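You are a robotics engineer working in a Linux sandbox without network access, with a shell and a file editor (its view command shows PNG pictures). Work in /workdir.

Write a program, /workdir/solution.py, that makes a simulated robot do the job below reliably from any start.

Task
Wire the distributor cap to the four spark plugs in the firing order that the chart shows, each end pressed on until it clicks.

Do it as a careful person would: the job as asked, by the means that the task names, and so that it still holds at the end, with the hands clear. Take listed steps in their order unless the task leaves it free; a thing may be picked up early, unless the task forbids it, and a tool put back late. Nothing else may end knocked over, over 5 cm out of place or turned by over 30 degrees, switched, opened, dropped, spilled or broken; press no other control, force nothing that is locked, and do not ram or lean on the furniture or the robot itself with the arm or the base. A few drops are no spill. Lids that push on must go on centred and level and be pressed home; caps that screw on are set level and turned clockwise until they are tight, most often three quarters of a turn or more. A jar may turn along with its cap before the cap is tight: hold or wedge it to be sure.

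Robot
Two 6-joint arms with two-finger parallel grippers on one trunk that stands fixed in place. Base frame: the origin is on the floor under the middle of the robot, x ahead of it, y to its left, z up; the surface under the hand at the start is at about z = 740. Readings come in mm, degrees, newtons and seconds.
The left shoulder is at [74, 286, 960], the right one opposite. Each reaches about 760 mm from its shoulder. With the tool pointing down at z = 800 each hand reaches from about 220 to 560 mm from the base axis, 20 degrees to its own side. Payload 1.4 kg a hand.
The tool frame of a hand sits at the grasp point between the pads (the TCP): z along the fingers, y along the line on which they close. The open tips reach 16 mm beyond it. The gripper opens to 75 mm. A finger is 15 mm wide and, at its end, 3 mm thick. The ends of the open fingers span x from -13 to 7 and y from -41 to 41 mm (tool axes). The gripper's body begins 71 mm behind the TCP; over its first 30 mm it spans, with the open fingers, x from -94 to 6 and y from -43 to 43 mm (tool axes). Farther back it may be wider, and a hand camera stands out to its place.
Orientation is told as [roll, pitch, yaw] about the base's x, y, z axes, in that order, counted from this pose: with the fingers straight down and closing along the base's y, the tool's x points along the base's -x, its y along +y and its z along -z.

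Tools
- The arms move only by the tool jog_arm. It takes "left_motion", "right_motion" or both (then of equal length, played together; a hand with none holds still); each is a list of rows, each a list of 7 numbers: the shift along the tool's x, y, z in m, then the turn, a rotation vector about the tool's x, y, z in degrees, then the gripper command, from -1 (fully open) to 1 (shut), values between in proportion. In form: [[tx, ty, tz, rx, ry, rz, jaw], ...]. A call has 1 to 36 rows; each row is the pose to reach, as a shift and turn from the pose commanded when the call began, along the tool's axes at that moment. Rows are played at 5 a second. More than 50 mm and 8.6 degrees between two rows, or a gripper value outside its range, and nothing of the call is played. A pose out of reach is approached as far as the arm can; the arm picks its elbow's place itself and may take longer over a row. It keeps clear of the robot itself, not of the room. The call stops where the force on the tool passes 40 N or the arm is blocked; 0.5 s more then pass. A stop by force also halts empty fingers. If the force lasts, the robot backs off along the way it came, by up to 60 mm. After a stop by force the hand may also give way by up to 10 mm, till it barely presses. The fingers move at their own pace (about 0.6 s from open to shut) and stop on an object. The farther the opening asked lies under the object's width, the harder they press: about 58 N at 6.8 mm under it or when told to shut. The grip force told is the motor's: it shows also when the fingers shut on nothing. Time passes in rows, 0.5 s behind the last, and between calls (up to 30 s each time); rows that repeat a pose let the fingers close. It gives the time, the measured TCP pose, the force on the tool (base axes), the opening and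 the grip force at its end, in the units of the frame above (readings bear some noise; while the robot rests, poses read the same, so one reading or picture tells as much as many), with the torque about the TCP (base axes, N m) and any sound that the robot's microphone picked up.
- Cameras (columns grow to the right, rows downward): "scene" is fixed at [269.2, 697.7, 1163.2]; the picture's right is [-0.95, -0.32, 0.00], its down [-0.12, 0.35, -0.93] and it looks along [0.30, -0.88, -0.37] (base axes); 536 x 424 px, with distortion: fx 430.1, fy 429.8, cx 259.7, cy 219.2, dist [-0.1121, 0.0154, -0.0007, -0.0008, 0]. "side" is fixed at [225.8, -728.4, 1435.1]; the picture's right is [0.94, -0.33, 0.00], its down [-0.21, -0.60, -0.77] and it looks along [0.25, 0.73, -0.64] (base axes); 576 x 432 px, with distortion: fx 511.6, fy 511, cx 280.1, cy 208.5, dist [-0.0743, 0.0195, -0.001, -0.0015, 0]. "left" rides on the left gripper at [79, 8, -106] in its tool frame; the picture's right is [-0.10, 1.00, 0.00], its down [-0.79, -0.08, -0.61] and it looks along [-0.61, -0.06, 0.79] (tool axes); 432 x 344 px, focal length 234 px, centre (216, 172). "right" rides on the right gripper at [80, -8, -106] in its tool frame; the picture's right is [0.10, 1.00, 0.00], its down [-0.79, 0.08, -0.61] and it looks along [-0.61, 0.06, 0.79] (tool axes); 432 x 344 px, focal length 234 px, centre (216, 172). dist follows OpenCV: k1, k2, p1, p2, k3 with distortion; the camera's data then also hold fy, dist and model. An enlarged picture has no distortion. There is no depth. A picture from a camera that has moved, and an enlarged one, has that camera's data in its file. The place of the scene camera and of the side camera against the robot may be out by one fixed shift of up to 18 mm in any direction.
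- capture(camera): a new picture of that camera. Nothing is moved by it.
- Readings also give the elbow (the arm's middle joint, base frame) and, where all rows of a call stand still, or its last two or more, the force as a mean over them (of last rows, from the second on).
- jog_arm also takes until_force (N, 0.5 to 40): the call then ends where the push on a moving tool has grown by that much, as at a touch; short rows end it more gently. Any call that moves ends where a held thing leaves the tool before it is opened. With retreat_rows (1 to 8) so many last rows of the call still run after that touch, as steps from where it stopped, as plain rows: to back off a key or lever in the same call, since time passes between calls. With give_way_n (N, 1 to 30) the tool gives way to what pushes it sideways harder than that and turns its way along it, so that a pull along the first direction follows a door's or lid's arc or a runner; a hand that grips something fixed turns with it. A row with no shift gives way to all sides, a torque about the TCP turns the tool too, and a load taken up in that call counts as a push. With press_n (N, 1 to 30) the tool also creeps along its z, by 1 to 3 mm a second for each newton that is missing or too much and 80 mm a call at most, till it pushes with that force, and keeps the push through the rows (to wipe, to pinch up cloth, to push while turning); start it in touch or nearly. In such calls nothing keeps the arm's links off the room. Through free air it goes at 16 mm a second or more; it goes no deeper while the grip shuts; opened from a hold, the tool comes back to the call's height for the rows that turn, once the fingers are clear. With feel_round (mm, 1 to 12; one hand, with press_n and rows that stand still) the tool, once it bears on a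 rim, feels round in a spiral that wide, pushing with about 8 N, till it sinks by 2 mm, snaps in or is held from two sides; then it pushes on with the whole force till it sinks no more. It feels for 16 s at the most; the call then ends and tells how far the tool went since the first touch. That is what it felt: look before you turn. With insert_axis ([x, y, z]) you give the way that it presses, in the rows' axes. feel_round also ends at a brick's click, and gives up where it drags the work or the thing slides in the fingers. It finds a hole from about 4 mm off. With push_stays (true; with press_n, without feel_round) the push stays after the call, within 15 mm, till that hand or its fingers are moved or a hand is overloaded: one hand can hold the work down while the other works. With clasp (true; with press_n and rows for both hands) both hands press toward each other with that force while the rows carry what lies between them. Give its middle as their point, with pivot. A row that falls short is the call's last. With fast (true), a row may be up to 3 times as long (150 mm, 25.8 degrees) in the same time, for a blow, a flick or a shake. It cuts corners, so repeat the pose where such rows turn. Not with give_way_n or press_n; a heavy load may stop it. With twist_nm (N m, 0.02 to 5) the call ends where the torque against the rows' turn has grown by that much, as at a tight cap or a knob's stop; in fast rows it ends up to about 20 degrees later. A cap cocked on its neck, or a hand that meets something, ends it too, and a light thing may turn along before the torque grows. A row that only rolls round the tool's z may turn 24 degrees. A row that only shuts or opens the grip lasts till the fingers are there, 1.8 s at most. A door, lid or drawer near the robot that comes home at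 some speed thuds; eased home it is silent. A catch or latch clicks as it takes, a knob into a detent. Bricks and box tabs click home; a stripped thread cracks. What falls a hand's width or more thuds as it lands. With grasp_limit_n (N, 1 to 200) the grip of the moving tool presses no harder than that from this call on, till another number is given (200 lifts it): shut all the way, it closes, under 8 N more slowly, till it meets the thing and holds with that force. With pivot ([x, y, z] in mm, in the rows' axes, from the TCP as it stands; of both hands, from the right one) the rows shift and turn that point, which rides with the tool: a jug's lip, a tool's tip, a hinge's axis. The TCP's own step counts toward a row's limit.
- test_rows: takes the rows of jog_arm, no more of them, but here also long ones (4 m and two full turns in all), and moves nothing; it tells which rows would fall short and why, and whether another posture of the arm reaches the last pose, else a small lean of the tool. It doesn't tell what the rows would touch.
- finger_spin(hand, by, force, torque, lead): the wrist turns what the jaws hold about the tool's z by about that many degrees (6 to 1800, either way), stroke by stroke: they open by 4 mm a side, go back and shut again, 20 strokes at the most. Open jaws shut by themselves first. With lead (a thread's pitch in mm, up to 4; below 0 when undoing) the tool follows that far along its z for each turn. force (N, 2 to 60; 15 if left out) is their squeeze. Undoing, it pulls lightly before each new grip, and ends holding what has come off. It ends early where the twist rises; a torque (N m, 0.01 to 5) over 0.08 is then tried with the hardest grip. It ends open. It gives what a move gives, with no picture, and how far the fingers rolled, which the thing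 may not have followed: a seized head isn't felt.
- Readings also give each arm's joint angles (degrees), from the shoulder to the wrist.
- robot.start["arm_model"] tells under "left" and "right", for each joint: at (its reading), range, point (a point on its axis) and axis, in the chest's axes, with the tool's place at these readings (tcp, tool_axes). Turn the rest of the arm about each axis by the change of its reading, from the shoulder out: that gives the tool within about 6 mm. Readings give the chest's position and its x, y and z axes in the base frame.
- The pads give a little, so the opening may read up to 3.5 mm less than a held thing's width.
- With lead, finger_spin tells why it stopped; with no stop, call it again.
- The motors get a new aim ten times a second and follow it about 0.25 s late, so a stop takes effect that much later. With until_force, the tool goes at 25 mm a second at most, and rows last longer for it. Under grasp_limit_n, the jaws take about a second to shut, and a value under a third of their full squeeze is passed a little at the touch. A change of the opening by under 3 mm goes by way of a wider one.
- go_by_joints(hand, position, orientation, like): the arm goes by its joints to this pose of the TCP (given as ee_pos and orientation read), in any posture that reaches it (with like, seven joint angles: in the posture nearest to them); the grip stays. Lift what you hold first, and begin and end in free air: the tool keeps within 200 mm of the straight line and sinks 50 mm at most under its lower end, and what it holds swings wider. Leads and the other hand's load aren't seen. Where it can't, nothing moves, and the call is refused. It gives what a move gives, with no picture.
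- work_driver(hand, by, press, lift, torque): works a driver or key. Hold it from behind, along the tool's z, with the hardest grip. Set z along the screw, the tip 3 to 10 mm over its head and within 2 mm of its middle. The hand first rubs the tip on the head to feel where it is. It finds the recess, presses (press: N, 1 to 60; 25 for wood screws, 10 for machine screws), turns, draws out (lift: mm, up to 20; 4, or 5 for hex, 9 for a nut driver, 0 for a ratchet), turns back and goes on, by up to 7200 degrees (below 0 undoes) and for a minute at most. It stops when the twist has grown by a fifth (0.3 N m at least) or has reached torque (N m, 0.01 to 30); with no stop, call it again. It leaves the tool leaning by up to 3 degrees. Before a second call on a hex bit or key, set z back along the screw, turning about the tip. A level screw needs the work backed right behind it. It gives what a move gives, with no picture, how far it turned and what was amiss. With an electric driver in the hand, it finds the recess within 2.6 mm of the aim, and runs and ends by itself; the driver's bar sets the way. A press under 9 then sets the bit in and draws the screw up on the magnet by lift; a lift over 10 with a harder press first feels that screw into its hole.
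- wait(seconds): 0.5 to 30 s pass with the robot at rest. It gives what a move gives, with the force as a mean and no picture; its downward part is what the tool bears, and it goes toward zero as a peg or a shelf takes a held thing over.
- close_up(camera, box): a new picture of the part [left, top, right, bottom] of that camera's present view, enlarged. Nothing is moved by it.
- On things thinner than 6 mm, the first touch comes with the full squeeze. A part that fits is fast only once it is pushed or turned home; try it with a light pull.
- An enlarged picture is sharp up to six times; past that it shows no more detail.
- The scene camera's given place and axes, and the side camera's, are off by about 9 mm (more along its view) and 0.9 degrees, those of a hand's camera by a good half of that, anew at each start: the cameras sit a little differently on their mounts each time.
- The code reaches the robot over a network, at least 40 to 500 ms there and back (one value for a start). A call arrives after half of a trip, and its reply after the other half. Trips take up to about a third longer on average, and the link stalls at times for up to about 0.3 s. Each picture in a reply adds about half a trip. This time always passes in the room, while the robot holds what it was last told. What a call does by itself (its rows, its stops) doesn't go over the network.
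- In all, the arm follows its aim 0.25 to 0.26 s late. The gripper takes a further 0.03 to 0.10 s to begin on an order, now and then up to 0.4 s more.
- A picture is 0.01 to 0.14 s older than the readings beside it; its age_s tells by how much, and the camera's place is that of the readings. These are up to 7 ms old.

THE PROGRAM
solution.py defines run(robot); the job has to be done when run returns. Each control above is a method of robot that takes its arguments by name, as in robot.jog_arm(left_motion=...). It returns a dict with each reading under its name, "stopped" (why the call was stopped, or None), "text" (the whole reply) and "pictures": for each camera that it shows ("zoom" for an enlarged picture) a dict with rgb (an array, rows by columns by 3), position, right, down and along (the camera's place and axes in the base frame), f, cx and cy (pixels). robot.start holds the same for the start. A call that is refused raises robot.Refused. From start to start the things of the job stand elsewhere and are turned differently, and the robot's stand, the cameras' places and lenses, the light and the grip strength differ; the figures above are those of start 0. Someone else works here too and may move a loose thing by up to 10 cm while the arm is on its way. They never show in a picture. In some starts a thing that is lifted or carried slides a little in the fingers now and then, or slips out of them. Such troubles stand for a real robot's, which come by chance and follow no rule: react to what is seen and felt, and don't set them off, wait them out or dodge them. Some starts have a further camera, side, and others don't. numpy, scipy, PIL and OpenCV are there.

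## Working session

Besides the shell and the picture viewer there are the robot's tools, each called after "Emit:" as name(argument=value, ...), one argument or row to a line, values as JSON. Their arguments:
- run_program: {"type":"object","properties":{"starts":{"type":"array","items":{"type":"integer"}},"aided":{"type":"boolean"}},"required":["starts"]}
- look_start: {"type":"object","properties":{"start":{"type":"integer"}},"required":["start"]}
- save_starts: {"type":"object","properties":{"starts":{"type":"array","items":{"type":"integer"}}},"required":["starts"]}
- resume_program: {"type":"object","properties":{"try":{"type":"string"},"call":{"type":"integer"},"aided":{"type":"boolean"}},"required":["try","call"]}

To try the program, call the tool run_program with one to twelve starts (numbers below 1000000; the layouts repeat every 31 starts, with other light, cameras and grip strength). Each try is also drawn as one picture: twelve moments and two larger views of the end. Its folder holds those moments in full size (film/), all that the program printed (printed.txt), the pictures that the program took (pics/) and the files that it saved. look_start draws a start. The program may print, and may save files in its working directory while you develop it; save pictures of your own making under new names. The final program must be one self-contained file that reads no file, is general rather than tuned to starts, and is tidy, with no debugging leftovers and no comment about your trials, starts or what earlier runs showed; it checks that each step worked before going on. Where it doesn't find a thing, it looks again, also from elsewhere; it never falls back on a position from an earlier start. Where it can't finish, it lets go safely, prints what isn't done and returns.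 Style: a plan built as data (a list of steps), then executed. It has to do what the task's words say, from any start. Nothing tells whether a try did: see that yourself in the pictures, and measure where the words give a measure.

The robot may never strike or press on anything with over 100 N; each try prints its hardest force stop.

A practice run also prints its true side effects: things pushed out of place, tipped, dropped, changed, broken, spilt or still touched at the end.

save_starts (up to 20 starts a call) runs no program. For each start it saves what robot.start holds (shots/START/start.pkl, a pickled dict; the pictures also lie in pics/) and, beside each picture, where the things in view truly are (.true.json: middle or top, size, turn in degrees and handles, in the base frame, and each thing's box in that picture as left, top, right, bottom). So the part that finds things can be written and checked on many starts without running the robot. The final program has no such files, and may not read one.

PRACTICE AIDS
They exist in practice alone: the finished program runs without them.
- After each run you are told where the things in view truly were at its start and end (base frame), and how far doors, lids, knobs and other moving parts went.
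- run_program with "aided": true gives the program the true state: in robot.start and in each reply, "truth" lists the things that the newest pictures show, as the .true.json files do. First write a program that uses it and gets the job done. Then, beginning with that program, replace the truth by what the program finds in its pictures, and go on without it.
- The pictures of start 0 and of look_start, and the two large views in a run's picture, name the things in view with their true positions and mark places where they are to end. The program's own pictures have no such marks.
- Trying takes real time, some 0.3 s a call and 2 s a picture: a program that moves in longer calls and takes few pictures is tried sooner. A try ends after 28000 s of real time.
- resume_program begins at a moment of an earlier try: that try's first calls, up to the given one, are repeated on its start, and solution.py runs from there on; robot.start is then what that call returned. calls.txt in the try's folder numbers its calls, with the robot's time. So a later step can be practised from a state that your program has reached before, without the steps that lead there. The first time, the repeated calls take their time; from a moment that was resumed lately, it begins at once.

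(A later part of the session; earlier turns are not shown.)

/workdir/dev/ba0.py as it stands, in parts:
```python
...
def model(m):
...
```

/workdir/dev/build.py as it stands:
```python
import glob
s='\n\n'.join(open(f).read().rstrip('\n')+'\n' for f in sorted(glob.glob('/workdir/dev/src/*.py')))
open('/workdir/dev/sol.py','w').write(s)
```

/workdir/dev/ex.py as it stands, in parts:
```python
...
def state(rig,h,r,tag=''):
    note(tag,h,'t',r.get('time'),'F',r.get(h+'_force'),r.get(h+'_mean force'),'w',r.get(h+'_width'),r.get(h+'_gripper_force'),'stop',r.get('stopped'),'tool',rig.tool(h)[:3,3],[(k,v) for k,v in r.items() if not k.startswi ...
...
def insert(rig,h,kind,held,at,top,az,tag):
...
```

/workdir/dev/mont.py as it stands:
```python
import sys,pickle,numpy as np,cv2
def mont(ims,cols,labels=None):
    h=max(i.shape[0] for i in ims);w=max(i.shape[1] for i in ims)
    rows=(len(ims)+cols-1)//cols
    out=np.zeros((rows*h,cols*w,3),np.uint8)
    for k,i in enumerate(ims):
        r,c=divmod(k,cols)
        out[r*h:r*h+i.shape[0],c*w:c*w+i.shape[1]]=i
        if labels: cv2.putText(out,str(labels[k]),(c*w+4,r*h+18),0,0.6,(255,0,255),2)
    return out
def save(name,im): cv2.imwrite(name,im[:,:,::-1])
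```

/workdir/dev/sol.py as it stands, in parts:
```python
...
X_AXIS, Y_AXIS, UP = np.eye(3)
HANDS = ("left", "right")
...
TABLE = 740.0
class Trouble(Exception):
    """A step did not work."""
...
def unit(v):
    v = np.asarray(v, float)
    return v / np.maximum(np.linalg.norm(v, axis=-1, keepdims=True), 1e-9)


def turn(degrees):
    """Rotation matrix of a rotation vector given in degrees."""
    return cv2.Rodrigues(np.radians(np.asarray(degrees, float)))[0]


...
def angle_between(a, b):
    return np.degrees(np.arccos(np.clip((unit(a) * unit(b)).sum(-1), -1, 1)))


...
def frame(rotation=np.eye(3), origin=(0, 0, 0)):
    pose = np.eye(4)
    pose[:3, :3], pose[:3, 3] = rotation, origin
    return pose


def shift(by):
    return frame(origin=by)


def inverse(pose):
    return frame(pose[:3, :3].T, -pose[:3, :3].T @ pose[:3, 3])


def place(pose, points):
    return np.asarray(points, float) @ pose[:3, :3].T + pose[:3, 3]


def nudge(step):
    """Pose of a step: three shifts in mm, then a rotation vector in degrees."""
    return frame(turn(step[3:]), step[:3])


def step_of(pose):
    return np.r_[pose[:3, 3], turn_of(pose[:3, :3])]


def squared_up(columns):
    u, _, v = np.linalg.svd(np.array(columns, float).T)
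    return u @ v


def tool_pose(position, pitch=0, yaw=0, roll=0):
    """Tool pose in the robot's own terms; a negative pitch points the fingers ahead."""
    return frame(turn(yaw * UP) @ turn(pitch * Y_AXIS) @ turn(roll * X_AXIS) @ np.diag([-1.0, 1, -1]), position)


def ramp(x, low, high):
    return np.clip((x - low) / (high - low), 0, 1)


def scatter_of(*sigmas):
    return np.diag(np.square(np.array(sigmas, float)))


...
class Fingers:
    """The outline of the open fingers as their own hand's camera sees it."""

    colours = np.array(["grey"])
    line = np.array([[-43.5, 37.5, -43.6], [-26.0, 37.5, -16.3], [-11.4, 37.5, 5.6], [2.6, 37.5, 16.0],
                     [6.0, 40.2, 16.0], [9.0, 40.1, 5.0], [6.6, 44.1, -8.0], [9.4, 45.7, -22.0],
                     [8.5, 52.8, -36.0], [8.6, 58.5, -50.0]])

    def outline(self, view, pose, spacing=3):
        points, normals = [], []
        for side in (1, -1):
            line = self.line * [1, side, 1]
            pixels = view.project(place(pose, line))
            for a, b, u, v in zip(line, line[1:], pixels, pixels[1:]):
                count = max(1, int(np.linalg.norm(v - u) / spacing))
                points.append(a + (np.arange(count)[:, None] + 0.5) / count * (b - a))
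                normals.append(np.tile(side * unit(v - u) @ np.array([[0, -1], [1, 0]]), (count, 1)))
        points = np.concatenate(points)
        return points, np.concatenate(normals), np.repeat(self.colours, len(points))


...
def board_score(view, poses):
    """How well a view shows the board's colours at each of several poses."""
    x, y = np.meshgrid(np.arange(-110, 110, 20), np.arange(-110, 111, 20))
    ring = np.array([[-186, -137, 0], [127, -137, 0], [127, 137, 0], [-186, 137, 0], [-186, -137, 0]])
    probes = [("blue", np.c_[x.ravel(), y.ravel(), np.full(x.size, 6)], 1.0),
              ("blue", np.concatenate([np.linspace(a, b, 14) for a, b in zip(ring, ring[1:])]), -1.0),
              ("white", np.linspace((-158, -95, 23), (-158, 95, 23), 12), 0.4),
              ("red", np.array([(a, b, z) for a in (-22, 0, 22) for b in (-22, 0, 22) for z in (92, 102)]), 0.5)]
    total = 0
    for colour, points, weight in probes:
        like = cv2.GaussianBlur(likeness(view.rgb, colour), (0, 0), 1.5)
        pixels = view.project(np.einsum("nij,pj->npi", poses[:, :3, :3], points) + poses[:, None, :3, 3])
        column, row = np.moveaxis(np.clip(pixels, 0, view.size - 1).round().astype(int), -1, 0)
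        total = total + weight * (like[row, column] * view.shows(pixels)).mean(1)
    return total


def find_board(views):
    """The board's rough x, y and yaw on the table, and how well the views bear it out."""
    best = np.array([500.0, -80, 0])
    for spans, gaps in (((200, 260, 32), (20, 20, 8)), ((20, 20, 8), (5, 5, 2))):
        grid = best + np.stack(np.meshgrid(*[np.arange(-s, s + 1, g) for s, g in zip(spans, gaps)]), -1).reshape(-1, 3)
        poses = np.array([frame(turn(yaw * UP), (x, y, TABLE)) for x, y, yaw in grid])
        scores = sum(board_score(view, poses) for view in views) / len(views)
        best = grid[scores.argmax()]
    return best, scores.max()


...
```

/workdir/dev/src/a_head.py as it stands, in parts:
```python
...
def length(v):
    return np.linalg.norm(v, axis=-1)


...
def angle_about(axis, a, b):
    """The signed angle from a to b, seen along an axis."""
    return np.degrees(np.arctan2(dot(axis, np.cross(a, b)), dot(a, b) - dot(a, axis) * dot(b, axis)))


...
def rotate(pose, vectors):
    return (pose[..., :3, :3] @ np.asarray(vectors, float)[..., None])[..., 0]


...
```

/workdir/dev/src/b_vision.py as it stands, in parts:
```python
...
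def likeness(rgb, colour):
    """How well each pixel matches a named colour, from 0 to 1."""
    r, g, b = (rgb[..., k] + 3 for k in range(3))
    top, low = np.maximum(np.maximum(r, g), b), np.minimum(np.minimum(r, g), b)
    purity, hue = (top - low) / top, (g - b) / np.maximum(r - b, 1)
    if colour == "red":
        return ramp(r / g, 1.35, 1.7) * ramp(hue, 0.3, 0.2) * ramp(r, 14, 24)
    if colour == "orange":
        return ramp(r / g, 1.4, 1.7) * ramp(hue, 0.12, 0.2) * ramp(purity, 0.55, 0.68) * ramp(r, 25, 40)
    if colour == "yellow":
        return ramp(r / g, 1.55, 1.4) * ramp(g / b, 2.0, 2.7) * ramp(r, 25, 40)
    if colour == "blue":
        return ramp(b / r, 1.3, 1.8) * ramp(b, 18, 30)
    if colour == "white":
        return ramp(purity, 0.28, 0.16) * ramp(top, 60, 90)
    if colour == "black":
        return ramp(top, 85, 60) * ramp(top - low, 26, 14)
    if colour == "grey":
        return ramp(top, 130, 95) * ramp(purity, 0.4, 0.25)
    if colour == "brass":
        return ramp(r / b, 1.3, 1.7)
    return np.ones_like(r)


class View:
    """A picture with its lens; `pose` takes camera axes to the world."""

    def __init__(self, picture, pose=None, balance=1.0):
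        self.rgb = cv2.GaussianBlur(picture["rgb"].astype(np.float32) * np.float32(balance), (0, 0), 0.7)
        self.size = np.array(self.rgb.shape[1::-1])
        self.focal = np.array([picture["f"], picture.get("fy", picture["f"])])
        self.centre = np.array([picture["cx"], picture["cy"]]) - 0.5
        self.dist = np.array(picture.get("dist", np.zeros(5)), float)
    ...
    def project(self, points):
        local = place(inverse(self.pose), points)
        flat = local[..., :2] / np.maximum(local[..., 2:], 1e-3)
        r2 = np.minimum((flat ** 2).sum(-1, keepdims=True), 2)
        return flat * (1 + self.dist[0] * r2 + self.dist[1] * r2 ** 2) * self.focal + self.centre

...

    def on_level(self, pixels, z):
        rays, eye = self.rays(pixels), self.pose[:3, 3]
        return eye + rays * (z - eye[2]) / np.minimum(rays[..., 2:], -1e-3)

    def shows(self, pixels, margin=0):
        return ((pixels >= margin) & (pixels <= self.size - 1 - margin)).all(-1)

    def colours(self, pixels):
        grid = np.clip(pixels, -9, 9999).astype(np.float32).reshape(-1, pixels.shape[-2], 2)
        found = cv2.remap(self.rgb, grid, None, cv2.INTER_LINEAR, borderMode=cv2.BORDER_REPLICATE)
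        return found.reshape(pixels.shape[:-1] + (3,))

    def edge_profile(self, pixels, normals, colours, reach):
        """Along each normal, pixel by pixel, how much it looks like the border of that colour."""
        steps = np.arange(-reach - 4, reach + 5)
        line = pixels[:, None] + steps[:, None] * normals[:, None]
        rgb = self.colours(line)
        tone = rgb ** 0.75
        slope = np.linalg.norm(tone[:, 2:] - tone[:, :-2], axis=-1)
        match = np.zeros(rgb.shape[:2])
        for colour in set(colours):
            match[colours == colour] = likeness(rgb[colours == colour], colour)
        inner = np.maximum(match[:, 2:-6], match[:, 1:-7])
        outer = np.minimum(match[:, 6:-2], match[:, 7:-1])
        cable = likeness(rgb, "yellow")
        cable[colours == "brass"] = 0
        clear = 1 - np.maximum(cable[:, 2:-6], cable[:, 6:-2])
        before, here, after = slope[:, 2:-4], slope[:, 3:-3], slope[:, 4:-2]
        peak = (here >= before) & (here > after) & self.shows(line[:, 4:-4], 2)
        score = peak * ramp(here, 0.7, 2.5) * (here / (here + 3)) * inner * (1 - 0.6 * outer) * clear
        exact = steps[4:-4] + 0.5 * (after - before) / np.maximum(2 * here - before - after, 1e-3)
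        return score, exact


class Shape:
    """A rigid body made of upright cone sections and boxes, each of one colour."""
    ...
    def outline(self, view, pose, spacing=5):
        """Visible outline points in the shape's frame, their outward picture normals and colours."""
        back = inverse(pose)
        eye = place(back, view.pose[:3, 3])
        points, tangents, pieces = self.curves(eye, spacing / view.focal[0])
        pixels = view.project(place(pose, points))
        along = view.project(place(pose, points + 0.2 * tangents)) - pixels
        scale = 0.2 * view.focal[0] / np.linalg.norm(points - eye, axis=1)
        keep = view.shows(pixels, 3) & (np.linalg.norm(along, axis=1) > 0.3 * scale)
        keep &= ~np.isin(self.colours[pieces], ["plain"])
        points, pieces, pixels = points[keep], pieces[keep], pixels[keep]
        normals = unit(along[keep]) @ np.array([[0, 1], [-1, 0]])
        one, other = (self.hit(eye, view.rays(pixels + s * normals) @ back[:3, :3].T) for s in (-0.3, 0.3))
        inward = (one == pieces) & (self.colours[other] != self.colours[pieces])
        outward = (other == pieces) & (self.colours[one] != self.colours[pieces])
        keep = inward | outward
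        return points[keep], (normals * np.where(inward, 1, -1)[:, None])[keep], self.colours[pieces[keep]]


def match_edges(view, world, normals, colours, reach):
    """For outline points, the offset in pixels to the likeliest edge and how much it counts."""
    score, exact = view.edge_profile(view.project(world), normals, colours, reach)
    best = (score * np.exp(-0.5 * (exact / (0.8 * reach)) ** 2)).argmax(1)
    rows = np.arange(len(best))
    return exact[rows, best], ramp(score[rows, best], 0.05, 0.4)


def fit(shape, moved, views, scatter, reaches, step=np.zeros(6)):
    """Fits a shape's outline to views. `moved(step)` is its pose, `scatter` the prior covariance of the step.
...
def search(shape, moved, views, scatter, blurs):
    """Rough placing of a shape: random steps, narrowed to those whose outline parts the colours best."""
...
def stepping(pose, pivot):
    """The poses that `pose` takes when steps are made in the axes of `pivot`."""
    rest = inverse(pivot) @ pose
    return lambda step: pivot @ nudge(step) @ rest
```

```bash
cd /workdir; df -h . | tail -1; python3 - <<'E'
s=open('dev/src/b_vision.py').read()
s=s.replace('''    if colour == "yellow":''','''    if colour == "shaded":
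        return np.maximum(likeness(rgb, "orange"), ramp(top, 60, 40))
    if colour == "yellow":''',1)
s=s.replace('''class View:''','''def white_balance(rgb):
    """Gains that give the table, which fills much of the picture, its known colour."""
    r, g, b = (rgb[..., k] + 1.0 for k in range(3))
    table = (r > 60) & (r / g > 0.93) & (r / g < 1.3) & (g / b > 1.15) & (g / b < 1.6)
    return np.array([128, 117, 88]) / np.median(rgb[table], 0) if table.mean() > 0.05 else np.ones(3)


class View:''',1)
s=s.replace('''        local = place(inverse(self.pose), points)
''','''        local = (points - self.pose[:3, 3]) @ self.pose[:3, :3]
''',1)
s=s.replace('''    def on_level(self, pixels, z):
        rays, eye = self.rays(pixels), self.pose[:3, 3]
        return eye + rays * (z - eye[2]) / np.minimum(rays[..., 2:], -1e-3)

''','')
s=s.replace('''    def colours(self, pixels):
        grid = np.clip(pixels, -9, 9999).astype(np.float32).reshape(-1, pixels.shape[-2], 2)
        found = cv2.remap(self.rgb, grid, None, cv2.INTER_LINEAR, borderMode=cv2.BORDER_REPLICATE)
''','''    def colours(self, pixels):
        table = np.clip(pixels, -9, 9999).astype(np.float32).reshape(-1, pixels.shape[-2], 2)
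        found = cv2.remap(self.rgb, table, None, cv2.INTER_LINEAR, borderMode=cv2.BORDER_REPLICATE)
''')
s=s.replace('''    def edge_profile(''','''    def read(self, image, pixels):
        """The values of an image of this view's size at pixels; zero outside."""
        column, row = np.moveaxis(np.clip(pixels + 0.5, 0, self.size - 1).astype(int), -1, 0)
        return image[row, column] * self.shows(pixels)

    def edge_profile(''',1)
s=s.replace('''keep &= ~np.isin(self.colours[pieces], ["plain"])''','''keep &= self.colours[pieces] != "plain"''')
s=s.replace('''        points, pieces, pixels = points[keep]''','''        points, pieces, pixels = points[keep]''')
open('dev/src/b_vision.py','w').write(s)
E
cat > dev/src/c_models.py <<'E'
# ---------------------------------------------------------------- the things of the job

class Fingers:
    """The outline of the open fingers as their own hand's camera sees it."""

    colours = np.array(["grey"])
    line = np.array([[-43.5, 37.5, -43.6], [-26.0, 37.5, -16.3], [-11.4, 37.5, 5.6], [2.6, 37.5, 16.0],
                     [6.0, 40.2, 16.0], [9.0, 40.1, 5.0], [6.6, 44.1, -8.0], [9.4, 45.7, -22.0],
                     [8.5, 52.8, -36.0], [8.6, 58.5, -50.0]])

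    def outline(self, view, pose, spacing=3):
        points, normals = [], []
        for side in (1, -1):
            line = self.line * [1, side, 1]
            pixels = view.project(place(pose, line))
            for a, b, u, v in zip(line, line[1:], pixels, pixels[1:]):
                count = max(1, int(length(v - u) / spacing))
                points.append(a + (np.arange(count)[:, None] + 0.5) / count * (b - a))
                normals.append(np.tile(side * unit(v - u) @ np.array([[0, -1], [1, 0]]), (count, 1)))
        points = np.concatenate(points)
        return points, np.concatenate(normals), np.repeat(self.colours, len(points))


# A lead end's frame has its origin at the open tip and z toward the cable. Profiles are (z, radius).
KINDS = ("black", "orange")
MIDDLE = np.array([0, 0, 23.0])
END_PARTS = {
    "black": [("brass", [(0, 2.4), (2, 3.75), (12.75, 3.75)]), ("black", [(12.75, 8.5), (34.3, 8.5), (47, 4.85)]),
              ("plain", [(47, 3.5), (57, 3.5)])],
    "orange": [("orange", [(0, 8.8), (31.4, 8.8), (46, 4.75)]), ("plain", [(46, 3.5), (56, 3.5)])]}
# Between the fingers an end's flanks are hidden, and its top lies in their shadow.
HELD_PARTS = {
    "black": [("brass", [(0, 2.4), (2, 3.75), (12.75, 3.75)]), ("black", [(12.75, 8.5), (14, 8.5)]),
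              ("plain", [(14, 8.5), (34.3, 8.5), (39, 7.15)]), ("black", [(39, 7.15), (47, 4.85)]),
              ("plain", [(47, 3.5), (57, 3.5)])],
    "orange": [("orange", [(0, 8.8), (11, 8.8)]), ("plain", [(11, 8.8), (31.4, 8.8), (36, 7.52)]),
               ("shaded", [(36, 7.52), (46, 4.75)]), ("plain", [(46, 3.5), (56, 3.5)])]}
ENDS, HELD_ENDS = ({kind: Shape([(colour, (0, 0), profile) for colour, profile in parts[kind]]) for kind in KINDS}
                   for parts in (END_PARTS, HELD_PARTS))
# Places (sideways, along) that are on an end, beside it and on its cable.
PROBES = {
    "black": (np.r_[grid((-5, 0, 5), (17, 23, 30)), grid((0,), (37, 42))],
              np.r_[grid((-13, 13), (17, 25, 33)), grid((-8, 8), (6,)), grid((-10, 10), (43,)), grid((0,), (53,))],
              grid((0,), (53, 60, 68))),
    "orange": (np.r_[grid((-5.5, 0, 5.5), (4, 12, 20, 28)), grid((0,), (35, 41))],
               np.r_[grid((-13, 13), (4, 14, 24)), grid((-5, 0, 5), (-7,)), grid((-10, 10), (42,)), grid((0,), (53,))],
               grid((0,), (53, 60, 68)))}

# The board's frame has its origin on the table under the cap, x away from the plugs and y to the left.
# As the chart shows, the towers follow the firing order clockwise from the white collar.
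FIRING_ORDER = (1, 3, 4, 2)
TOWERS = dict(zip(FIRING_ORDER, [(-23.0, -23.0), (-23.0, 23.0), (23.0, 23.0), (23.0, -23.0)]))
PLUGS = {number: (-135.2, 130.0 - 52 * number) for number in FIRING_ORDER}
POSTS = {"black": TOWERS, "orange": PLUGS}
POST_TOP = {"black": 130.6, "orange": 80.0}
SEATED_DEPTH = {"black": 12.4, "orange": 20.5}
BOARD_PARTS = (
    [("red", (0, 0), [(74.7, 42.65), (82, 42.65), (85, 40.2), (104, 39.4), (107.5, 36.1), (108.1, 35)]),
     ("white", TOWERS[1], [(110.3, 9.28), (118.1, 9.28)]),
     ("plain", (0, 0), [(34, 13), (50, 13), (60, 40), (74.7, 40)]),
     ("plain", (0, 0), [(108, 7), (118, 7)]),
     ("black", (81, -75), [(6, 25.3), (60.5, 25.3)])]
    + [("red", at, [(106.1, 8.15), (POST_TOP["black"], 7.2)]) for at in TOWERS.values()]
    + [part for at in PLUGS.values() for part in (
        ("plain", at, [(24.2, 9.5), (39.6, 9)]),
        ("white", at, [(39.6, 5.76), (70, 4.96), (71.8, 4.4)]),
        ("metal", at, [(71.8, 2.55), (POST_TOP["orange"], 2.55)]))])
BOARD_BOXES = [("blue", (-174.8, -124.6, 0), (115, 124.6, 6)), ("plain", (-170, -106, 6), (-120, 106, 24.2)),
               ("plain", (-26, -26, 6), (26, 26, 34)), ("white", (-170.9, -103.7, 24.2), (-150.1, 103.7, 24.3))]
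# What the hands keep clear of: table, plate, rail, plugs, cap, coil, chart and the bench at the right.
SOLIDS = [((-400, -500, -500), (500, 500, -10)), ((-175, -125, 0), (115, 125, 6)), ((-171, -106, 0), (-120, 106, 25)),
          ((-145, -88, 0), (-125, 88, 80)), ((-38, -38, 0), (38, 38, 125)), ((55, -101, 0), (107, -10, 140)),
          ((130, -170, 0), (400, 260, 280)), ((-500, -900, 90), (500, -385, 145))]
ARCH_HEIGHT = 265


def post_top(cylinder, kind):
    return np.r_[POSTS[kind][cylinder], POST_TOP[kind]]


def board_shape(wired):
    """The board with the ends of these cylinders' leads on their posts."""
    return Shape(BOARD_PARTS + [
        ("plain", POSTS[kind][cylinder], [(z + POST_TOP[kind] - SEATED_DEPTH[kind], r) for z, r in profile])
        for cylinder in wired for kind in KINDS for _, profile in END_PARTS[kind]], BOARD_BOXES)


def board_score(view, poses):
    """How well a view shows the board's colours at each of several poses."""
    ring = np.array([[-186, -137, 0], [127, -137, 0], [127, 137, 0], [-186, 137, 0], [-186, -137, 0]])
    probes = [("blue", grid(range(-110, 110, 20), range(-110, 111, 20), (6,)), 1.0),
              ("blue", np.concatenate([np.linspace(a, b, 14) for a, b in zip(ring, ring[1:])]), -1.0),
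              ("white", np.linspace((-158, -95, 23), (-158, 95, 23), 12), 0.4),
              ("red", grid((-22, 0, 22), (-22, 0, 22), (92, 102)), 0.5)]
    return sum(weight * view.read(cv2.GaussianBlur(likeness(view.rgb, colour), (0, 0), 1.5),
                                  view.project(place(poses[:, None], points))).mean(1)
               for colour, points, weight in probes)


def find_board(views):
    """The board's rough x, y and yaw on the table, and how well the views bear it out."""
    best = np.array([500.0, -80, 0])
    for spans, gaps in (((200, 260, 32), (20, 20, 8)), ((20, 20, 8), (5, 5, 2))):
        trials = best + grid(*[range(-span, span + 1, gap) for span, gap in zip(spans, gaps)])
        poses = frame(turn(UP, trials[:, 2]), trials * [1, 1, 0] + TABLE * UP)
        scores = sum(board_score(view, poses) for view in views) / len(views)
        best = trials[scores.argmax()]
    return best, scores.max()


def end_pose(middle, axis, facing=None):
    """The frame of an end; its x axis comes as near to `facing` as it can, by default to straight down."""
    facing = 0.01 * X_AXIS - UP if facing is None else facing
    across = unit(np.cross(axis, facing))
    axis = np.broadcast_to(axis, across.shape)
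    return frame(np.stack([np.cross(across, axis), across, axis], -1), middle - MIDDLE[2] * axis)


def spot(view, kind, depths, axes):
    """Ends of one kind in a view, as (score, pose), best first. `depths(rays)` and `axes` are what is tried."""
    boot, cable = likeness(view.rgb, kind), likeness(view.rgb, "yellow")
    near_cable = cv2.distanceTransform((cable < 0.5).astype(np.uint8), cv2.DIST_L2, 3) < 0.2 * view.focal[0]
    pixels = np.argwhere((cv2.erode(boot, np.ones((3, 3))) > 0.4) & near_cable)[:, ::-1]
    pixels = pixels[(pixels % int(1 + np.sqrt(len(pixels) / 2500)) == 0).all(1)]
    rays, cable = view.rays(pixels), cv2.dilate(cable, np.ones((3, 3)))
    middles = (view.pose[:3, 3] + rays[:, None] * depths(rays)[..., None]).reshape(-1, 3)
    at, scores = view.project(middles), []
    for axis in axes:
        across = unit(np.cross(axis, middles - view.pose[:3, 3]))
        spans = np.stack([view.project(middles + across) - at, view.project(middles + axis) - at], 1)
        on, beside, behind = (view.read(image, at[:, None] + (probes - MIDDLE[1:]) @ spans).mean(1)
                              for image, probes in zip((boot, boot, cable), PROBES[kind]))
        scores.append(on * (1 - beside) ** 2 * (0.2 + 0.8 * behind))
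    scores, choice, found = np.max(scores, 0), np.argmax(scores, 0), []
    while len(scores) and scores.max() > 0.3:
        best = scores.argmax()
        found.append((scores[best], end_pose(middles[best], axes[choice[best]])))
        scores[length(at - at[best]) < 24 * view.focal[0] / length(middles[best] - view.pose[:3, 3])] = 0
    return found


def spot_lying(view, kind):
    def depths(rays):
        return (TABLE + 9 - view.pose[2, 3]) / np.minimum(rays[:, 2:], -0.2)

    return spot(view, kind, depths, turn(UP, np.arange(0, 360, 10)) @ X_AXIS)


def spot_hanging(view, kind, near):
    depth = place(inverse(view.pose), near)[2] * np.array([0.68, 0.78, 0.89, 1, 1.12, 1.26, 1.42])
    axes = np.concatenate([turn(view.pose[:3, 2], np.arange(-50, 51, 10)) @ turn(view.pose[:3, 0], lean) @ UP
                           for lean in (-25, 0, 25)])
    return spot(view, kind, lambda rays: depth, axes)


def locate(shape, views, guess, scatter):
    """Fits an end near a guess; returns its pose and the share of its outline that was seen."""
    moved = stepping(guess, guess @ shift(MIDDLE))
    size = views[0].focal[0] / length(place(guess, MIDDLE) - views[0].pose[:3, 3])
    blur = np.clip(size * np.sqrt(np.diag(scatter)[:3].max()), 4, 16)
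    step = search(shape, moved, views[:1], scatter, np.r_[np.geomspace(blur, 2, 7), 2])
    step, _, support = fit(shape, moved, views[:1], scatter, (4, 3, 2), step)
    if len(views) > 1:
        step, _, support = fit(shape, moved, views, scatter, (8, 6, 4, 3, 2, 2), step)
    return moved(step), support
E
cat > dev/src/d_robot.py <<'E'
# ---------------------------------------------------------------- the robot

JOINTS = [0, 1, 3, 4, 5, 6]
STIFFNESS = np.array([80, 80, 80, 11, 10, 10.0])    # N m per radian
OPENING = 75.0


class Chain:
    """The joints of one arm: a swivel, three parallel hinges and a wrist of two joints."""

    def __init__(self, model, chest):
        self.home = np.array(model["at"])[JOINTS]
        self.limits = np.array(model["range"])[JOINTS]
        self.points = np.array(model["point"])[JOINTS] + chest
        self.axes = unit(np.array(model["axis"])[JOINTS])
        self.tool = frame(squared_up(model["tool_axes"]), np.add(model["tcp"], chest))
        self.wrist = self.points[5] + self.axes[5] * dot(self.axes[5], self.points[4] - self.points[5])
        self.crook = angle_about(self.axes[2], *np.diff(self.points[1:4], axis=0))
        self.limits[2, 0] = self.home[2] - self.crook + 15

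    def joint(self, k, change):
        rotation = turn(self.axes[k], change)
        return frame(rotation, self.points[k] - rotation @ self.points[k])

    def forward(self, angles):
        """The tool's pose, and a point and the direction of each joint's axis."""
        pose, points, axes = np.eye(4), [], []
        for k in range(6):
            pose = pose @ self.joint(k, angles[..., k] - self.home[k])
            points.append(place(pose, self.points[k]))
            axes.append(rotate(pose, self.axes[k]))
        return pose @ self.tool, np.stack(points, -2), np.stack(axes, -2)

    def solve(self, goal):
        """The joint angles that reach `goal`, limits aside; the arm is stretched where it is too far."""
        (base, shoulder, elbow, hinge), (swivel, across, _, _, tilt, roll) = self.points[:4], self.axes
        motion = goal @ inverse(self.tool)
        first = angle_about(swivel, self.wrist - base, place(motion, self.wrist) - base)
        motion = self.joint(0, -first) @ motion
        new_roll = rotate(motion, roll)
        new_tilt = unit(np.cross(across, new_roll)) * np.sign(tilt @ np.cross(across, roll))
        total = angle_about(across, tilt, new_tilt)
        fifth = angle_about(new_tilt, across, new_roll) - angle_about(tilt, across, roll)
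        reach = place(motion, self.wrist) + turn(across, total) @ (hinge - self.wrist) - shoulder
        upper, lower = elbow - shoulder, hinge - elbow
        cosine = (dot(reach, reach) - upper @ upper - lower @ lower) / (2 * length(upper) * length(lower))
        third = np.degrees(np.arccos(np.clip(cosine, -1, 1))) - self.crook
        second = angle_about(across, upper + turn(across, third) @ lower, reach)
        sixth = angle_about(new_roll, new_tilt, rotate(motion, tilt))
        return (self.home + np.stack([first, second, third, total - second - third, fifth, sixth], -1) + 180) % 360 - 180

    def loads(self, angles):
        """The torque of the arm's weight on each joint, in N m."""
        tool, points, axes = self.forward(angles)
        elbow, hinge, wrist = (points[..., k, :] for k in (2, 3, 4))
        masses = [(elbow, 1.2, 2), ((elbow + hinge) / 2, 0.5, 3), (hinge, 0.4, 3), (wrist, 0.4, 4),
                  (place(tool, (-40, 0, -110)), 0.9, 6)]
        return sum(0.00981 * mass * dot(axes, np.cross(UP, centre[..., None, :] - points)) * (np.arange(6) < carriers)
                   for centre, mass, carriers in masses)

    def give(self, angles, push):
        """By how much the joints must be aimed past `angles` for the tool to press down with `push`."""
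        tool, points, axes = self.forward(angles)
        levers = np.cross(axes, tool[..., None, :3, 3] - points)[..., 2] / 1000
        return -np.degrees(levers * np.asarray(push)[..., None] / STIFFNESS)


class Rig:
    """Moves the arms and takes pictures, and learns from those how the arms differ from their readings.

    `state` holds the board's x, y, z and yaw, then for each arm the errors of its joints' readings,
    the joints' give under load and the step from the told to the true place of its camera.
    """

    ARM_DOUBT = [2.6] * 6 + [0.01, 0.2, 0.2, 0.5, 0.5, 0.5] + [4.5, 3, 5, 0.6, 0.6, 0.6]
    PLAY = scatter_of(1.3, 1.3, 1.3, 0.4, 0.4, 0.4)

    def __init__(self, robot):
        self.robot, self.reading = robot, robot.start
        chest, pictures = np.array(robot.start["chest position"]), robot.start["pictures"]
        self.chains = {h: Chain(robot.start["arm_model"][h], chest) for h in HANDS}
        self.mounts = {h: inverse(self.told(h)) @ View(pictures[h]).pose for h in HANDS}
        self.balances = {h: white_balance(pictures[h]["rgb"]) for h in HANDS}
        self.openings = dict.fromkeys(HANDS, OPENING)
        self.aims = {}
        self.own = {"left": slice(4, 22), "right": slice(22, 40)}
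        self.state = np.zeros(40)
        self.doubt = scatter_of(15, 15, 1.5, 2, *self.ARM_DOUBT * 2)
        for hand in HANDS:
            self.state[self.own[hand]][9:12] = 0.4

    def call(self, name, **arguments):
        try:
            reply = getattr(self.robot, name)(**arguments)
        except self.robot.Refused as refusal:
            raise Trouble(f"{name} was refused: {refusal}")
        if "left_ee_pos" in reply:
            self.reading = reply
        return reply

    def told(self, hand):
        roll, pitch, yaw = self.reading[hand + "_orientation"]
        return tool_pose(self.reading[hand + "_ee_pos"], pitch, yaw, roll)

    def width(self, hand):
        return self.reading[hand + "_width"]

    def board(self, state=None):
        x, y, z, yaw = (self.state if state is None else state)[:4]
        return frame(turn(UP, yaw), (x, y, z))

    def mount(self, hand, state=None):
        return self.mounts[hand] @ nudge((self.state if state is None else state)[self.own[hand]][12:])

    def bend(self, hand, angles, state=None):
        """By how much the true joint angles exceed those read."""
        own = (self.state if state is None else state)[self.own[hand]]
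        return own[:6] + own[6:12] * self.chains[hand].loads(angles)

    def angles(self, hand, state=None):
        """The true joint angles, as far as known."""
        read = self.chains[hand].solve(self.told(hand))
        return read + self.bend(hand, read, state)

    def tool(self, hand, state=None):
        return self.chains[hand].forward(self.angles(hand, state))[0]

    def room(self, hand, angles):
        """Degrees left from true joint angles to the nearest limit."""
        read, (low, high) = angles - self.state[self.own[hand]][:6], self.chains[hand].limits.T
        return np.minimum(read - low, high - read).min(-1)

    def play(self, paths, pushes=0.0, touching=False):
        """Takes the tools through true poses, one a row, pressing down with `pushes`.

        After a move that ends `touching` something, the next one starts from where this one aimed.
        """
        motions, aims = {}, {}
        for hand, path in paths.items():
            chain = self.chains[hand]
            true = chain.solve(path)
            read = true - self.bend(hand, true - self.bend(hand, true))
            commands = chain.forward(read + chain.give(true, pushes))[0]
            steps = [step_of(step) for step in inverse(self.aims.pop(hand, self.told(hand))) @ commands]
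            jaw = 1 - 2 * self.openings[hand] / OPENING
            motions[hand + "_motion"] = [[*(step[:3] / 1000).tolist(), *step[3:].tolist(), jaw] for step in steps]
            aims[hand] = commands[-1]
        reply = self.call("jog_arm", **motions)
        if reply["stopped"] and not touching:
            raise Trouble(reply["stopped"])
        if touching and not reply["stopped"]:
            self.aims.update(aims)
        return reply

    def follow(self, ways, pace=36.0, touching=False):
        """Takes the tools along ways, at `pace` mm a row. `way(shares)` gives true poses for shares from 0 to 1."""
        shares = np.linspace(0, 1, 41)
        strides = [[max(length(step[:3]), 5 * length(step[3:])) for step in map(step_of, inverse(p[:-1]) @ p[1:])]
                   for p in (way(shares) for way in ways.values())]
        gone = np.r_[0, np.cumsum(np.max(strides, 0) + 1e-6)]
        marks = np.interp(np.linspace(0, gone[-1], int(gone[-1] / pace) + 2)[1:], gone, shares)
        for part in np.array_split(marks, len(marks) // 35 + 1):
            self.play({hand: way(np.r_[part, part[-1]]) for hand, way in ways.items()}, touching=touching)

    def move(self, goals, pace=30.0, within=None, touching=False):
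        """Moves the tools straight to true poses; with `within`, corrects until they are that near."""
        def straight(start, goal):
            step = step_of(inverse(start) @ goal)
            return lambda shares: start @ frame(turn(step[3:], shares), shares[:, None] * step[:3])

        for _ in range(3):
            self.follow({hand: straight(self.tool(hand), goal) for hand, goal in goals.items()}, pace, touching)
            if within is None or all(length((self.tool(h) - goal)[:3, 3]) < within for h, goal in goals.items()):
                break

    def set_jaws(self, openings):
        self.openings.update(openings)
        self.play({hand: np.array([self.tool(hand)] * 2) for hand in openings})

    def view(self, hand, picture):
        return View(picture, self.tool(hand) @ self.mount(hand), self.balances[hand])

    def look(self, hand):
        return self.view(hand, self.call("capture", camera=hand)["pictures"][hand])

    def zoom(self, hand, point, times):
        """An enlarged view round a point."""
        whole = self.view(hand, self.robot.start["pictures"][hand])
        half = whole.size / (2 * times)
        centre = np.clip(whole.project(point), half, whole.size - half)
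        box = np.r_[centre - half, centre + half].round().astype(int).tolist()
        return self.view(hand, self.call("close_up", camera=hand, box=box)["pictures"]["zoom"])

    def sight(self, hand, views, shape, pose_at, play, enough):
        """Finds a known shape in a hand's views and learns from it; returns its pose as that hand sees it."""
        def seen_at(state):
            return inverse(self.tool(hand, state) @ self.mount(hand, state)) @ pose_at(state)

        expected = seen_at(self.state)
        slopes = np.zeros((6, len(self.state)))
        for k in np.r_[:4, self.own[hand]]:
            slopes[:, k] = step_of(seen_at(self.state + 0.01 * np.eye(len(self.state))[k]) @ inverse(expected)) / 0.01
        scatter = slopes @ self.doubt @ slopes.T + play
        moved = stepping(views[0].pose @ expected, views[0].pose)
        blur = np.clip(np.sqrt(np.diag(scatter)[3:].max()) * 5, 5, 20)
        step = search(shape, moved, views[:1], scatter, np.r_[np.geomspace(blur, 2, int(4 + blur / 3)), 2])
        step, left, support = fit(shape, moved, views[:1], scatter, (4, 3, 2), step)
        if len(views) > 1:
            step, left, support = fit(shape, moved, views, scatter, (6, 4, 3, 2, 2), step)
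        if support < enough or step @ np.linalg.solve(scatter, step) > 40:
            return None
        gain = self.doubt @ slopes.T @ np.linalg.inv(scatter)
        self.state = self.state + gain @ step
        self.doubt = self.doubt - gain @ (scatter - left) @ gain.T
        for view in views:
            view.pose = self.tool(hand) @ self.mount(hand)
        return views[0].pose @ nudge(step) @ expected

    def sight_fingers(self, hand, view):
        play = scatter_of(0.3, 0.3, 0.3, 0.1, 0.1, 0.1)
        return self.sight(hand, [view], Fingers(), lambda state: self.tool(hand, state), play, 0.6)

    def sight_board(self, hand, views, wired=(), enough=0.25):
        return self.sight(hand, views, board_shape(wired), self.board, self.PLAY, enough)
E
cat > dev/dbg.py <<'E'
import sys,pickle,time,copy;sys.path.insert(0,'/workdir/dev')
from sol import *
import sol
from mont import mont,save
np.set_printoptions(suppress=True,precision=1,linewidth=200)
def pack(r):
    r=dict(r)
    if r.get('pictures'): r['pictures']={k:{**p,'rgb':cv2.imencode('.png',p['rgb'])[1]} for k,p in r['pictures'].items()}
    return r
def unpack(r):
    r=dict(r)
    if r.get('pictures'): r['pictures']={k:{**p,'rgb':p['rgb'] if p['rgb'].ndim==3 else cv2.imdecode(p['rgb'],1)} for k,p in r['pictures'].items()}
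    return r
def load(run): return [(n,k,unpack(r)) for n,k,r in pickle.load(open(f'/workdir/runs/{run}/log.pkl','rb'))]
_f=None
def note(*a):
    global _f
    if _f is None:_f=open('notes.txt','w')
    print(*a,file=_f,flush=True)
def image(view,sc=2): return cv2.resize(np.clip(view.rgb,0,255).astype(np.uint8),None,fx=sc,fy=sc,interpolation=cv2.INTER_CUBIC)
def overlay(im,view,shape,pose,sc=2,reach=3):
    p,n,k=shape.outline(view,pose)
    if len(p):
        w=place(pose,p);o,wt=match_edges(view,w,n,k,reach)
        for u,a,b in zip(view.project(w),o,wt):
            cv2.circle(im,tuple(int(round(x*4)) for x in (u+.5)*sc-.5),4,(0,255,0) if b>.5 and abs(a)<1.2 else (255,0,255),-1,shift=2)
    return im
def draw(view,shape,pose,sc=2): return overlay(image(view,sc),view,shape,pose,sc)
def truth_end(t):
    a=np.radians(t['yaw']+90);return end_pose(np.array(t['centre'],float),np.array([np.cos(a),np.sin(a),0]))
class Tap:
    """records every call; answers the first n calls from an earlier log"""
    def __init__(s,robot,run=None,n=0):
        s.old=load(run)[:n+1] if run else [('start',{},robot.start)]
        s._r=robot;s.start=s.old[0][2];s.Refused=getattr(robot,'Refused',KeyError);s.log=[s.old[0]]
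    def __getattr__(s,name):
        def g(**kw):
            k=len(s.log)
            if k<len(s.old):
                assert s.old[k][0]==name,(k,name,s.old[k][0])
                r=s.old[k][2]
            else:
                if s._r is None: raise StopIteration
                r=getattr(s._r,name)(**kw)
            s.log.append((name,kw,r));return r
        return g
    def dump(s): pickle.dump([(n,k,pack(r)) for n,k,r in s.log],open('log.pkl','wb'))
E
python3 dev/build.py; cat > dev/t15.py <<'E'
import sys;sys.path.insert(0,'/workdir/dev')
from dbg import *
of=sol.fit;last={}
def f(*a,**k):
    r=of(*a,**k);last['s']=r[2];return r
sol.fit=f
ims=[]
for s in map(int,sys.argv[1:]):
    L=load(f'015_start{s}');rob=Tap(None,f'015_start{s}',0);rig=Rig(rob);P=rob.start['pictures']
    b,sc=find_board([View(P[c],balance=white_balance(P[c]['rgb'])) for c in('scene','side') if c in P]);rig.state[:4]=[b[0],b[1],TABLE,b[2]]
    out=[]
    for h in HANDS: rig.sight_fingers(h,rig.view(h,P[h]));out.append(round(last['s'],2))
    caps=[]
    for n,k,r in L:
        if 'left_ee_pos' in r: rig.reading=r
        if n=='capture':caps.append((k['camera'],r,rig.reading))
    t=time.time()
    for h,r,rd in caps[:-4]:
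        rig.reading=rd;v=rig.view(h,r['pictures'][h]);rig.sight_board(h,[v]);out.append(round(last['s'],2))
    print(s,b,round(sc,2),[rig.balances[h].round(2).tolist() for h in HANDS],[float(o) for o in out],round(time.time()-t,1))
    for h,r,rd in caps[-4:]:
        rig.reading=rd;v=rig.view(h,r['pictures'][h]);im=image(v,1);o=[];t=time.time()
        for kind in KINDS:
            T=[truth_end(t) for t in rob.start['truth'] if t['name'].startswith(kind)]
            for sc,E in spot_lying(v,kind):
                d=[length(place(E,MIDDLE)-place(x,MIDDLE)) for x in T];i=np.argmin(d)
                o.append(f'{kind[0]}{sc:.2f}/{d[i]:.0f}/{angle_between(E[:3,2],T[i][:3,2]):.0f}')
                a,c=v.project(place(E,[(0,0,0),(0,0,46)])).astype(int);cv2.arrowedLine(im,tuple(a),tuple(c),(0,255,0) if d[i]<15 else (255,0,255),1)
        print('    ',h[0],' '.join(o),round(time.time()-t,1));ims.append(im[:280])
save(f'/workdir/view/s{sys.argv[1]}.png',mont(ims,4))
E
export OMP_NUM_THREADS=1; python3 dev/t15.py 7 8 12 14 15 16 > /tmp/a & python3 dev/t15.py 19 20 24 25 26 27 > /tmp/b; wait; cat /tmp/a /tmp/b
```

```text
/dev/vda        252G  2.3G   79G   3% /
7 [465. -65.   0.] 1.12 [[1.27, 1.26, 1.22], [1.54, 1.52, 1.54]] [0.93, 0.93, 0.84, 0.75, 0.76, 0.44, 0.58, 0.34] 1.2
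     l b1.00/5/1 b0.99/4/4 b0.65/7/6 b0.35/16/1 o1.00/6/1 o1.00/5/3 o0.43/15/1 0.1
     r b1.00/6/2 b0.93/8/4 b0.35/101/122 o1.00/8/4 o1.00/9/4 o0.46/189/163 o0.37/19/6 o0.35/17/4 o0.34/192/143 o0.34/177/127 0.1
     l b1.00/4/4 b0.46/166/164 o1.00/8/3 o0.38/15/7 0.1
     r b1.00/9/2 b0.99/9/4 b0.65/10/8 b0.42/17/4 o1.00/3/4 o1.00/9/4 o0.56/13/6 o0.50/15/6 0.1
8 [ 535. -165.    2.] 1.05 [[0.94, 0.94, 0.95], [1.17, 1.09, 1.09]] [0.94, 0.9, 0.78, 0.66, 0.81, 0.79, 0.73] 1.0
     l b0.99/12/4 b0.72/9/7 b0.60/15/103 b0.41/77/146 b0.31/166/124 o1.00/8/3 o1.00/14/3 o0.53/17/157 0.1
     r b0.95/13/2 b0.82/14/113 b0.32/31/163 o1.00/16/3 o1.00/16/2 o1.00/16/3 o0.51/29/13 o0.31/11/7 0.1
     l b0.90/9/6 b0.63/5/3 b0.57/82/156 b0.38/167/124 b0.33/54/3 b0.32/15/7 b0.31/122/166 o1.00/7/3 o1.00/12/3 o0.39/28/3 o0.32/37/3 0.1
     r b0.90/10/2 b0.78/12/123 b0.58/57/113 b0.34/89/98 b0.34/37/3 b0.31/62/113 o1.00/12/2 o1.00/13/3 o0.36/18/8 0.1
12 [560. -85.   2.] 1.2 [[0.85, 0.84, 0.84], [0.97, 0.96, 0.95]] [0.92, 0.95, 0.46, 0.55, 0.82, 0.79, 0.65, 0.72] 1.2
     l b1.00/4/4 b0.98/5/13 b0.91/3/10 b0.42/70/40 b0.37/71/137 b0.35/17/33 b0.32/69/67 o1.00/4/0 o1.00/2/4 o0.62/6/22 o0.39/18/0 o0.35/25/4 0.1
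     r b0.98/7/3 b0.90/5/1 b0.51/86/43 b0.44/72/133 b0.36/86/10 o0.97/8/1 o0.97/7/12 o0.67/20/10 0.1
     l b1.00/1/4 b0.96/2/0 b0.48/93/70 b0.46/18/4 b0.46/167/156 b0.45/18/0 o1.00/4/0 o1.00/1/4 o0.45/15/0 o0.42/19/4 0.1
     r b1.00/8/3 b0.98/6/1 b0.64/97/147 b0.42/17/13 b0.39/77/21 b0.38/146/169 b0.31/86/127 o1.00/11/1 o0.93/5/12 o0.35/18/42 o0.35/20/2 0.1
14 [505. -55.   2.] 1.25 [[0.93, 0.99, 0.91], [1.38, 1.34, 1.29]] [0.93, 0.95, 0.83, 0.76, 0.77, 0.77, 0.69, 0.71] 1.1
     l b0.95/13/4 b0.86/6/7 b0.74/11/18 b0.48/108/166 o1.00/10/10 o1.00/7/7 0.1
     r b1.00/21/2 b1.00/28/1 b0.41/129/16 o1.00/25/7 o1.00/34/0 o0.38/20/7 o0.32/11/0 0.1
     l b0.96/7/7 b0.96/16/14 b0.61/16/3 b0.58/153/156 b0.47/113/26 b0.46/108/103 b0.38/104/176 o1.00/9/3 o1.00/12/0 o0.50/161/90 o0.46/17/7 o0.43/26/0 o0.31/21/3 0.1
     r b1.00/21/2 b1.00/26/1 b0.45/22/2 b0.40/143/16 o1.00/22/3 o1.00/30/0 o0.46/18/7 o0.43/206/160 o0.37/204/150 o0.33/13/0 0.1
15 [455. -55.   4.] 1.1 [[1.23, 1.22, 1.24], [1.06, 1.07, 1.09]] [0.94, 0.83, 0.84, 0.73, 0.83, 0.81, 0.68, 0.75] 1.1
     l b1.00/5/1 b1.00/8/5 b0.38/25/1 o1.00/5/2 o1.00/4/5 o0.42/24/2 0.1
     r b1.00/8/7 b0.89/149/163 b0.67/93/171 b0.64/5/9 b0.58/112/167 b0.41/175/149 b0.34/26/9 o1.00/5/0 o1.00/3/3 o0.44/19/10 o0.44/24/3 0.1
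     l b1.00/5/5 b0.59/18/1 b0.37/27/5 b0.34/173/95 o1.00/3/5 o0.40/27/5 0.1
     r b1.00/159/153 b0.56/140/163 b0.49/92/49 0.1
16 [505. -80.   0.] 1.08 [[1.13, 1.1, 1.06], [1.07, 1.04, 1.01]] [0.96, 0.95, 0.79, 0.63, 0.82, 0.77, 0.68, 0.73] 1.2
     l b0.85/10/2 b0.74/22/24 b0.64/12/168 b0.56/99/42 b0.34/18/2 o1.00/8/4 o1.00/9/2 o0.42/16/6 0.1
     r b1.00/5/4 b0.91/12/2 b0.51/89/176 o1.00/3/5 o0.97/10/2 o0.37/23/5 0.1
     l b0.71/11/158 b0.46/109/42 b0.37/94/42 b0.30/78/72 o0.93/9/2 o0.42/18/2 0.1
     r b1.00/5/4 b0.97/9/2 b0.67/13/14 b0.51/69/166 b0.46/47/64 b0.33/52/34 o1.00/8/2 o0.53/25/5 o0.43/11/5 o0.36/31/2 0.1
19 [555. -60.   4.] 1.3 [[0.93, 1.0, 1.04], [0.9, 0.91, 0.93]] [0.91, 0.92, 0.51, 0.61, 0.79, 0.78, 0.6, 0.76] 1.2
     l b1.00/5/6 b0.95/5/0 b0.83/11/10 o1.00/8/3 o1.00/12/5 0.1
     r b1.00/5/2 b1.00/8/0 b0.81/7/6 b0.40/56/20 b0.31/107/128 o1.00/9/2 o1.00/7/1 o0.97/12/5 o0.36/17/2 o0.35/20/1 0.1
     l b1.00/5/6 b0.96/3/0 b0.47/32/20 o1.00/9/3 o1.00/10/5 o0.36/17/5 o0.32/18/7 0.1
     r b0.91/8/0 b0.48/81/110 b0.46/101/160 b0.32/22/0 0.1
20 [505. -65.   6.] 1.26 [[0.88, 0.81, 0.78], [0.74, 0.74, 0.74]] [0.94, 0.89, 0.43, 0.44, 0.7, 0.78, 0.71, 0.79] 1.2
     l b1.00/8/7 b1.00/3/0 b0.32/103/113 o1.00/10/3 o1.00/9/0 o0.37/15/7 0.1
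     r b1.00/12/2 b0.97/11/2 b0.49/115/162 o1.00/11/4 o1.00/13/1 o0.36/21/4 0.1
     l b1.00/5/0 b0.58/70/170 b0.33/19/3 o1.00/9/0 o0.71/14/3 o0.50/6/3 o0.36/18/0 0.1
     r b1.00/13/2 o1.00/13/1 o0.45/16/1 0.1
24 [570. -75.   2.] 1.06 [[0.9, 0.96, 1.06], [1.0, 1.01, 1.06]] [0.93, 0.89, 0.69, 0.6, 0.74, 0.79, 0.74, 0.76] 1.2
     l b1.00/18/6 b0.99/19/2 b0.99/8/5 b0.96/6/3 b0.46/24/153 b0.45/158/154 b0.40/97/146 o1.00/11/1 o1.00/16/4 o1.00/3/3 o0.50/17/133 o0.49/16/13 o0.35/36/6 0.1
     r b0.96/14/5 b0.59/15/137 b0.48/108/68 o1.00/9/4 o0.88/29/9 o0.65/15/153 o0.57/13/1 0.1
     l b1.00/17/2 b0.88/24/4 b0.82/155/144 b0.49/108/162 b0.48/228/168 b0.46/172/174 b0.46/157/162 b0.44/36/8 b0.41/134/16 b0.37/176/124 o1.00/15/1 o1.00/16/4 o0.74/175/107 o0.52/32/11 o0.49/32/4 o0.35/1/1 0.1
     r b1.00/12/5 b0.94/13/3 b0.44/30/5 o1.00/9/4 o0.94/12/3 o0.44/27/4 0.1
25 [ 505. -130.    0.] 1.24 [[0.96, 0.96, 0.94], [1.08, 0.98, 0.94]] [0.93, 0.93, 0.71, 0.68, 0.76, 0.73, 0.62, 0.7] 1.2
     l b1.00/10/4 b1.00/7/1 b0.59/85/41 b0.37/68/149 b0.31/81/161 o1.00/11/1 o1.00/12/4 o0.37/16/9 0.1
     r b1.00/22/1 b1.00/20/7 b0.40/110/177 o1.00/26/7 o1.00/27/0 o0.44/7/7 0.1
     l b1.00/7/1 b1.00/9/4 b0.44/88/9 b0.44/15/1 b0.35/81/161 b0.35/62/124 o1.00/9/4 o0.91/4/9 o0.38/15/1 o0.32/21/4 0.1
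     r b1.00/22/1 b0.48/141/79 b0.31/4/17 o1.00/27/0 o0.65/4/7 o0.43/21/3 o0.42/8/0 0.1
26 [555. -75.   4.] 1.04 [[1.0, 1.02, 1.01], [1.31, 1.26, 1.22]] [0.93, 0.91, 0.75, 0.69, 0.83, 0.72, 0.66, 0.72] 1.2
     l b1.00/11/1 b0.99/12/4 b0.88/11/111 b0.31/17/19 o1.00/15/0 o1.00/17/4 o0.30/11/0 0.1
     r b0.99/14/3 b0.91/12/1 b0.42/97/9 o1.00/14/3 o1.00/19/6 o0.98/14/1 o0.36/8/6 0.1
     l b0.98/11/1 b0.97/11/4 b0.46/107/99 b0.42/9/1 b0.40/74/154 b0.33/109/14 b0.32/86/9 o1.00/15/6 o0.72/6/0 o0.65/166/89 o0.43/11/0 0.1
     r b1.00/15/3 b1.00/15/1 o1.00/15/3 o1.00/16/1 o0.40/6/7 o0.32/13/1 0.1
27 [545. -70.   2.] 1.18 [[0.88, 0.86, 0.86], [0.96, 0.92, 0.92]] [0.96, 0.95, 0.81, 0.69, 0.81, 0.74, 0.69, 0.71] 1.2
     l b0.98/1/3 b0.98/10/3 b0.36/16/3 o1.00/6/5 o1.00/8/2 0.1
     r b1.00/4/3 b0.97/4/7 o1.00/6/3 o1.00/6/3 o0.77/9/158 o0.54/23/148 o0.38/17/148 o0.37/21/3 0.1
     l b1.00/4/3 b0.49/92/112 b0.41/19/3 b0.34/4/12 o1.00/7/5 o1.00/8/168 o0.46/16/2 o0.43/17/5 0.1
     r b1.00/5/7 b0.99/5/7 b0.47/145/163 b0.45/16/7 o1.00/7/3 o0.50/16/3 o0.44/197/152 o0.37/17/3 o0.31/194/168 0.1
```

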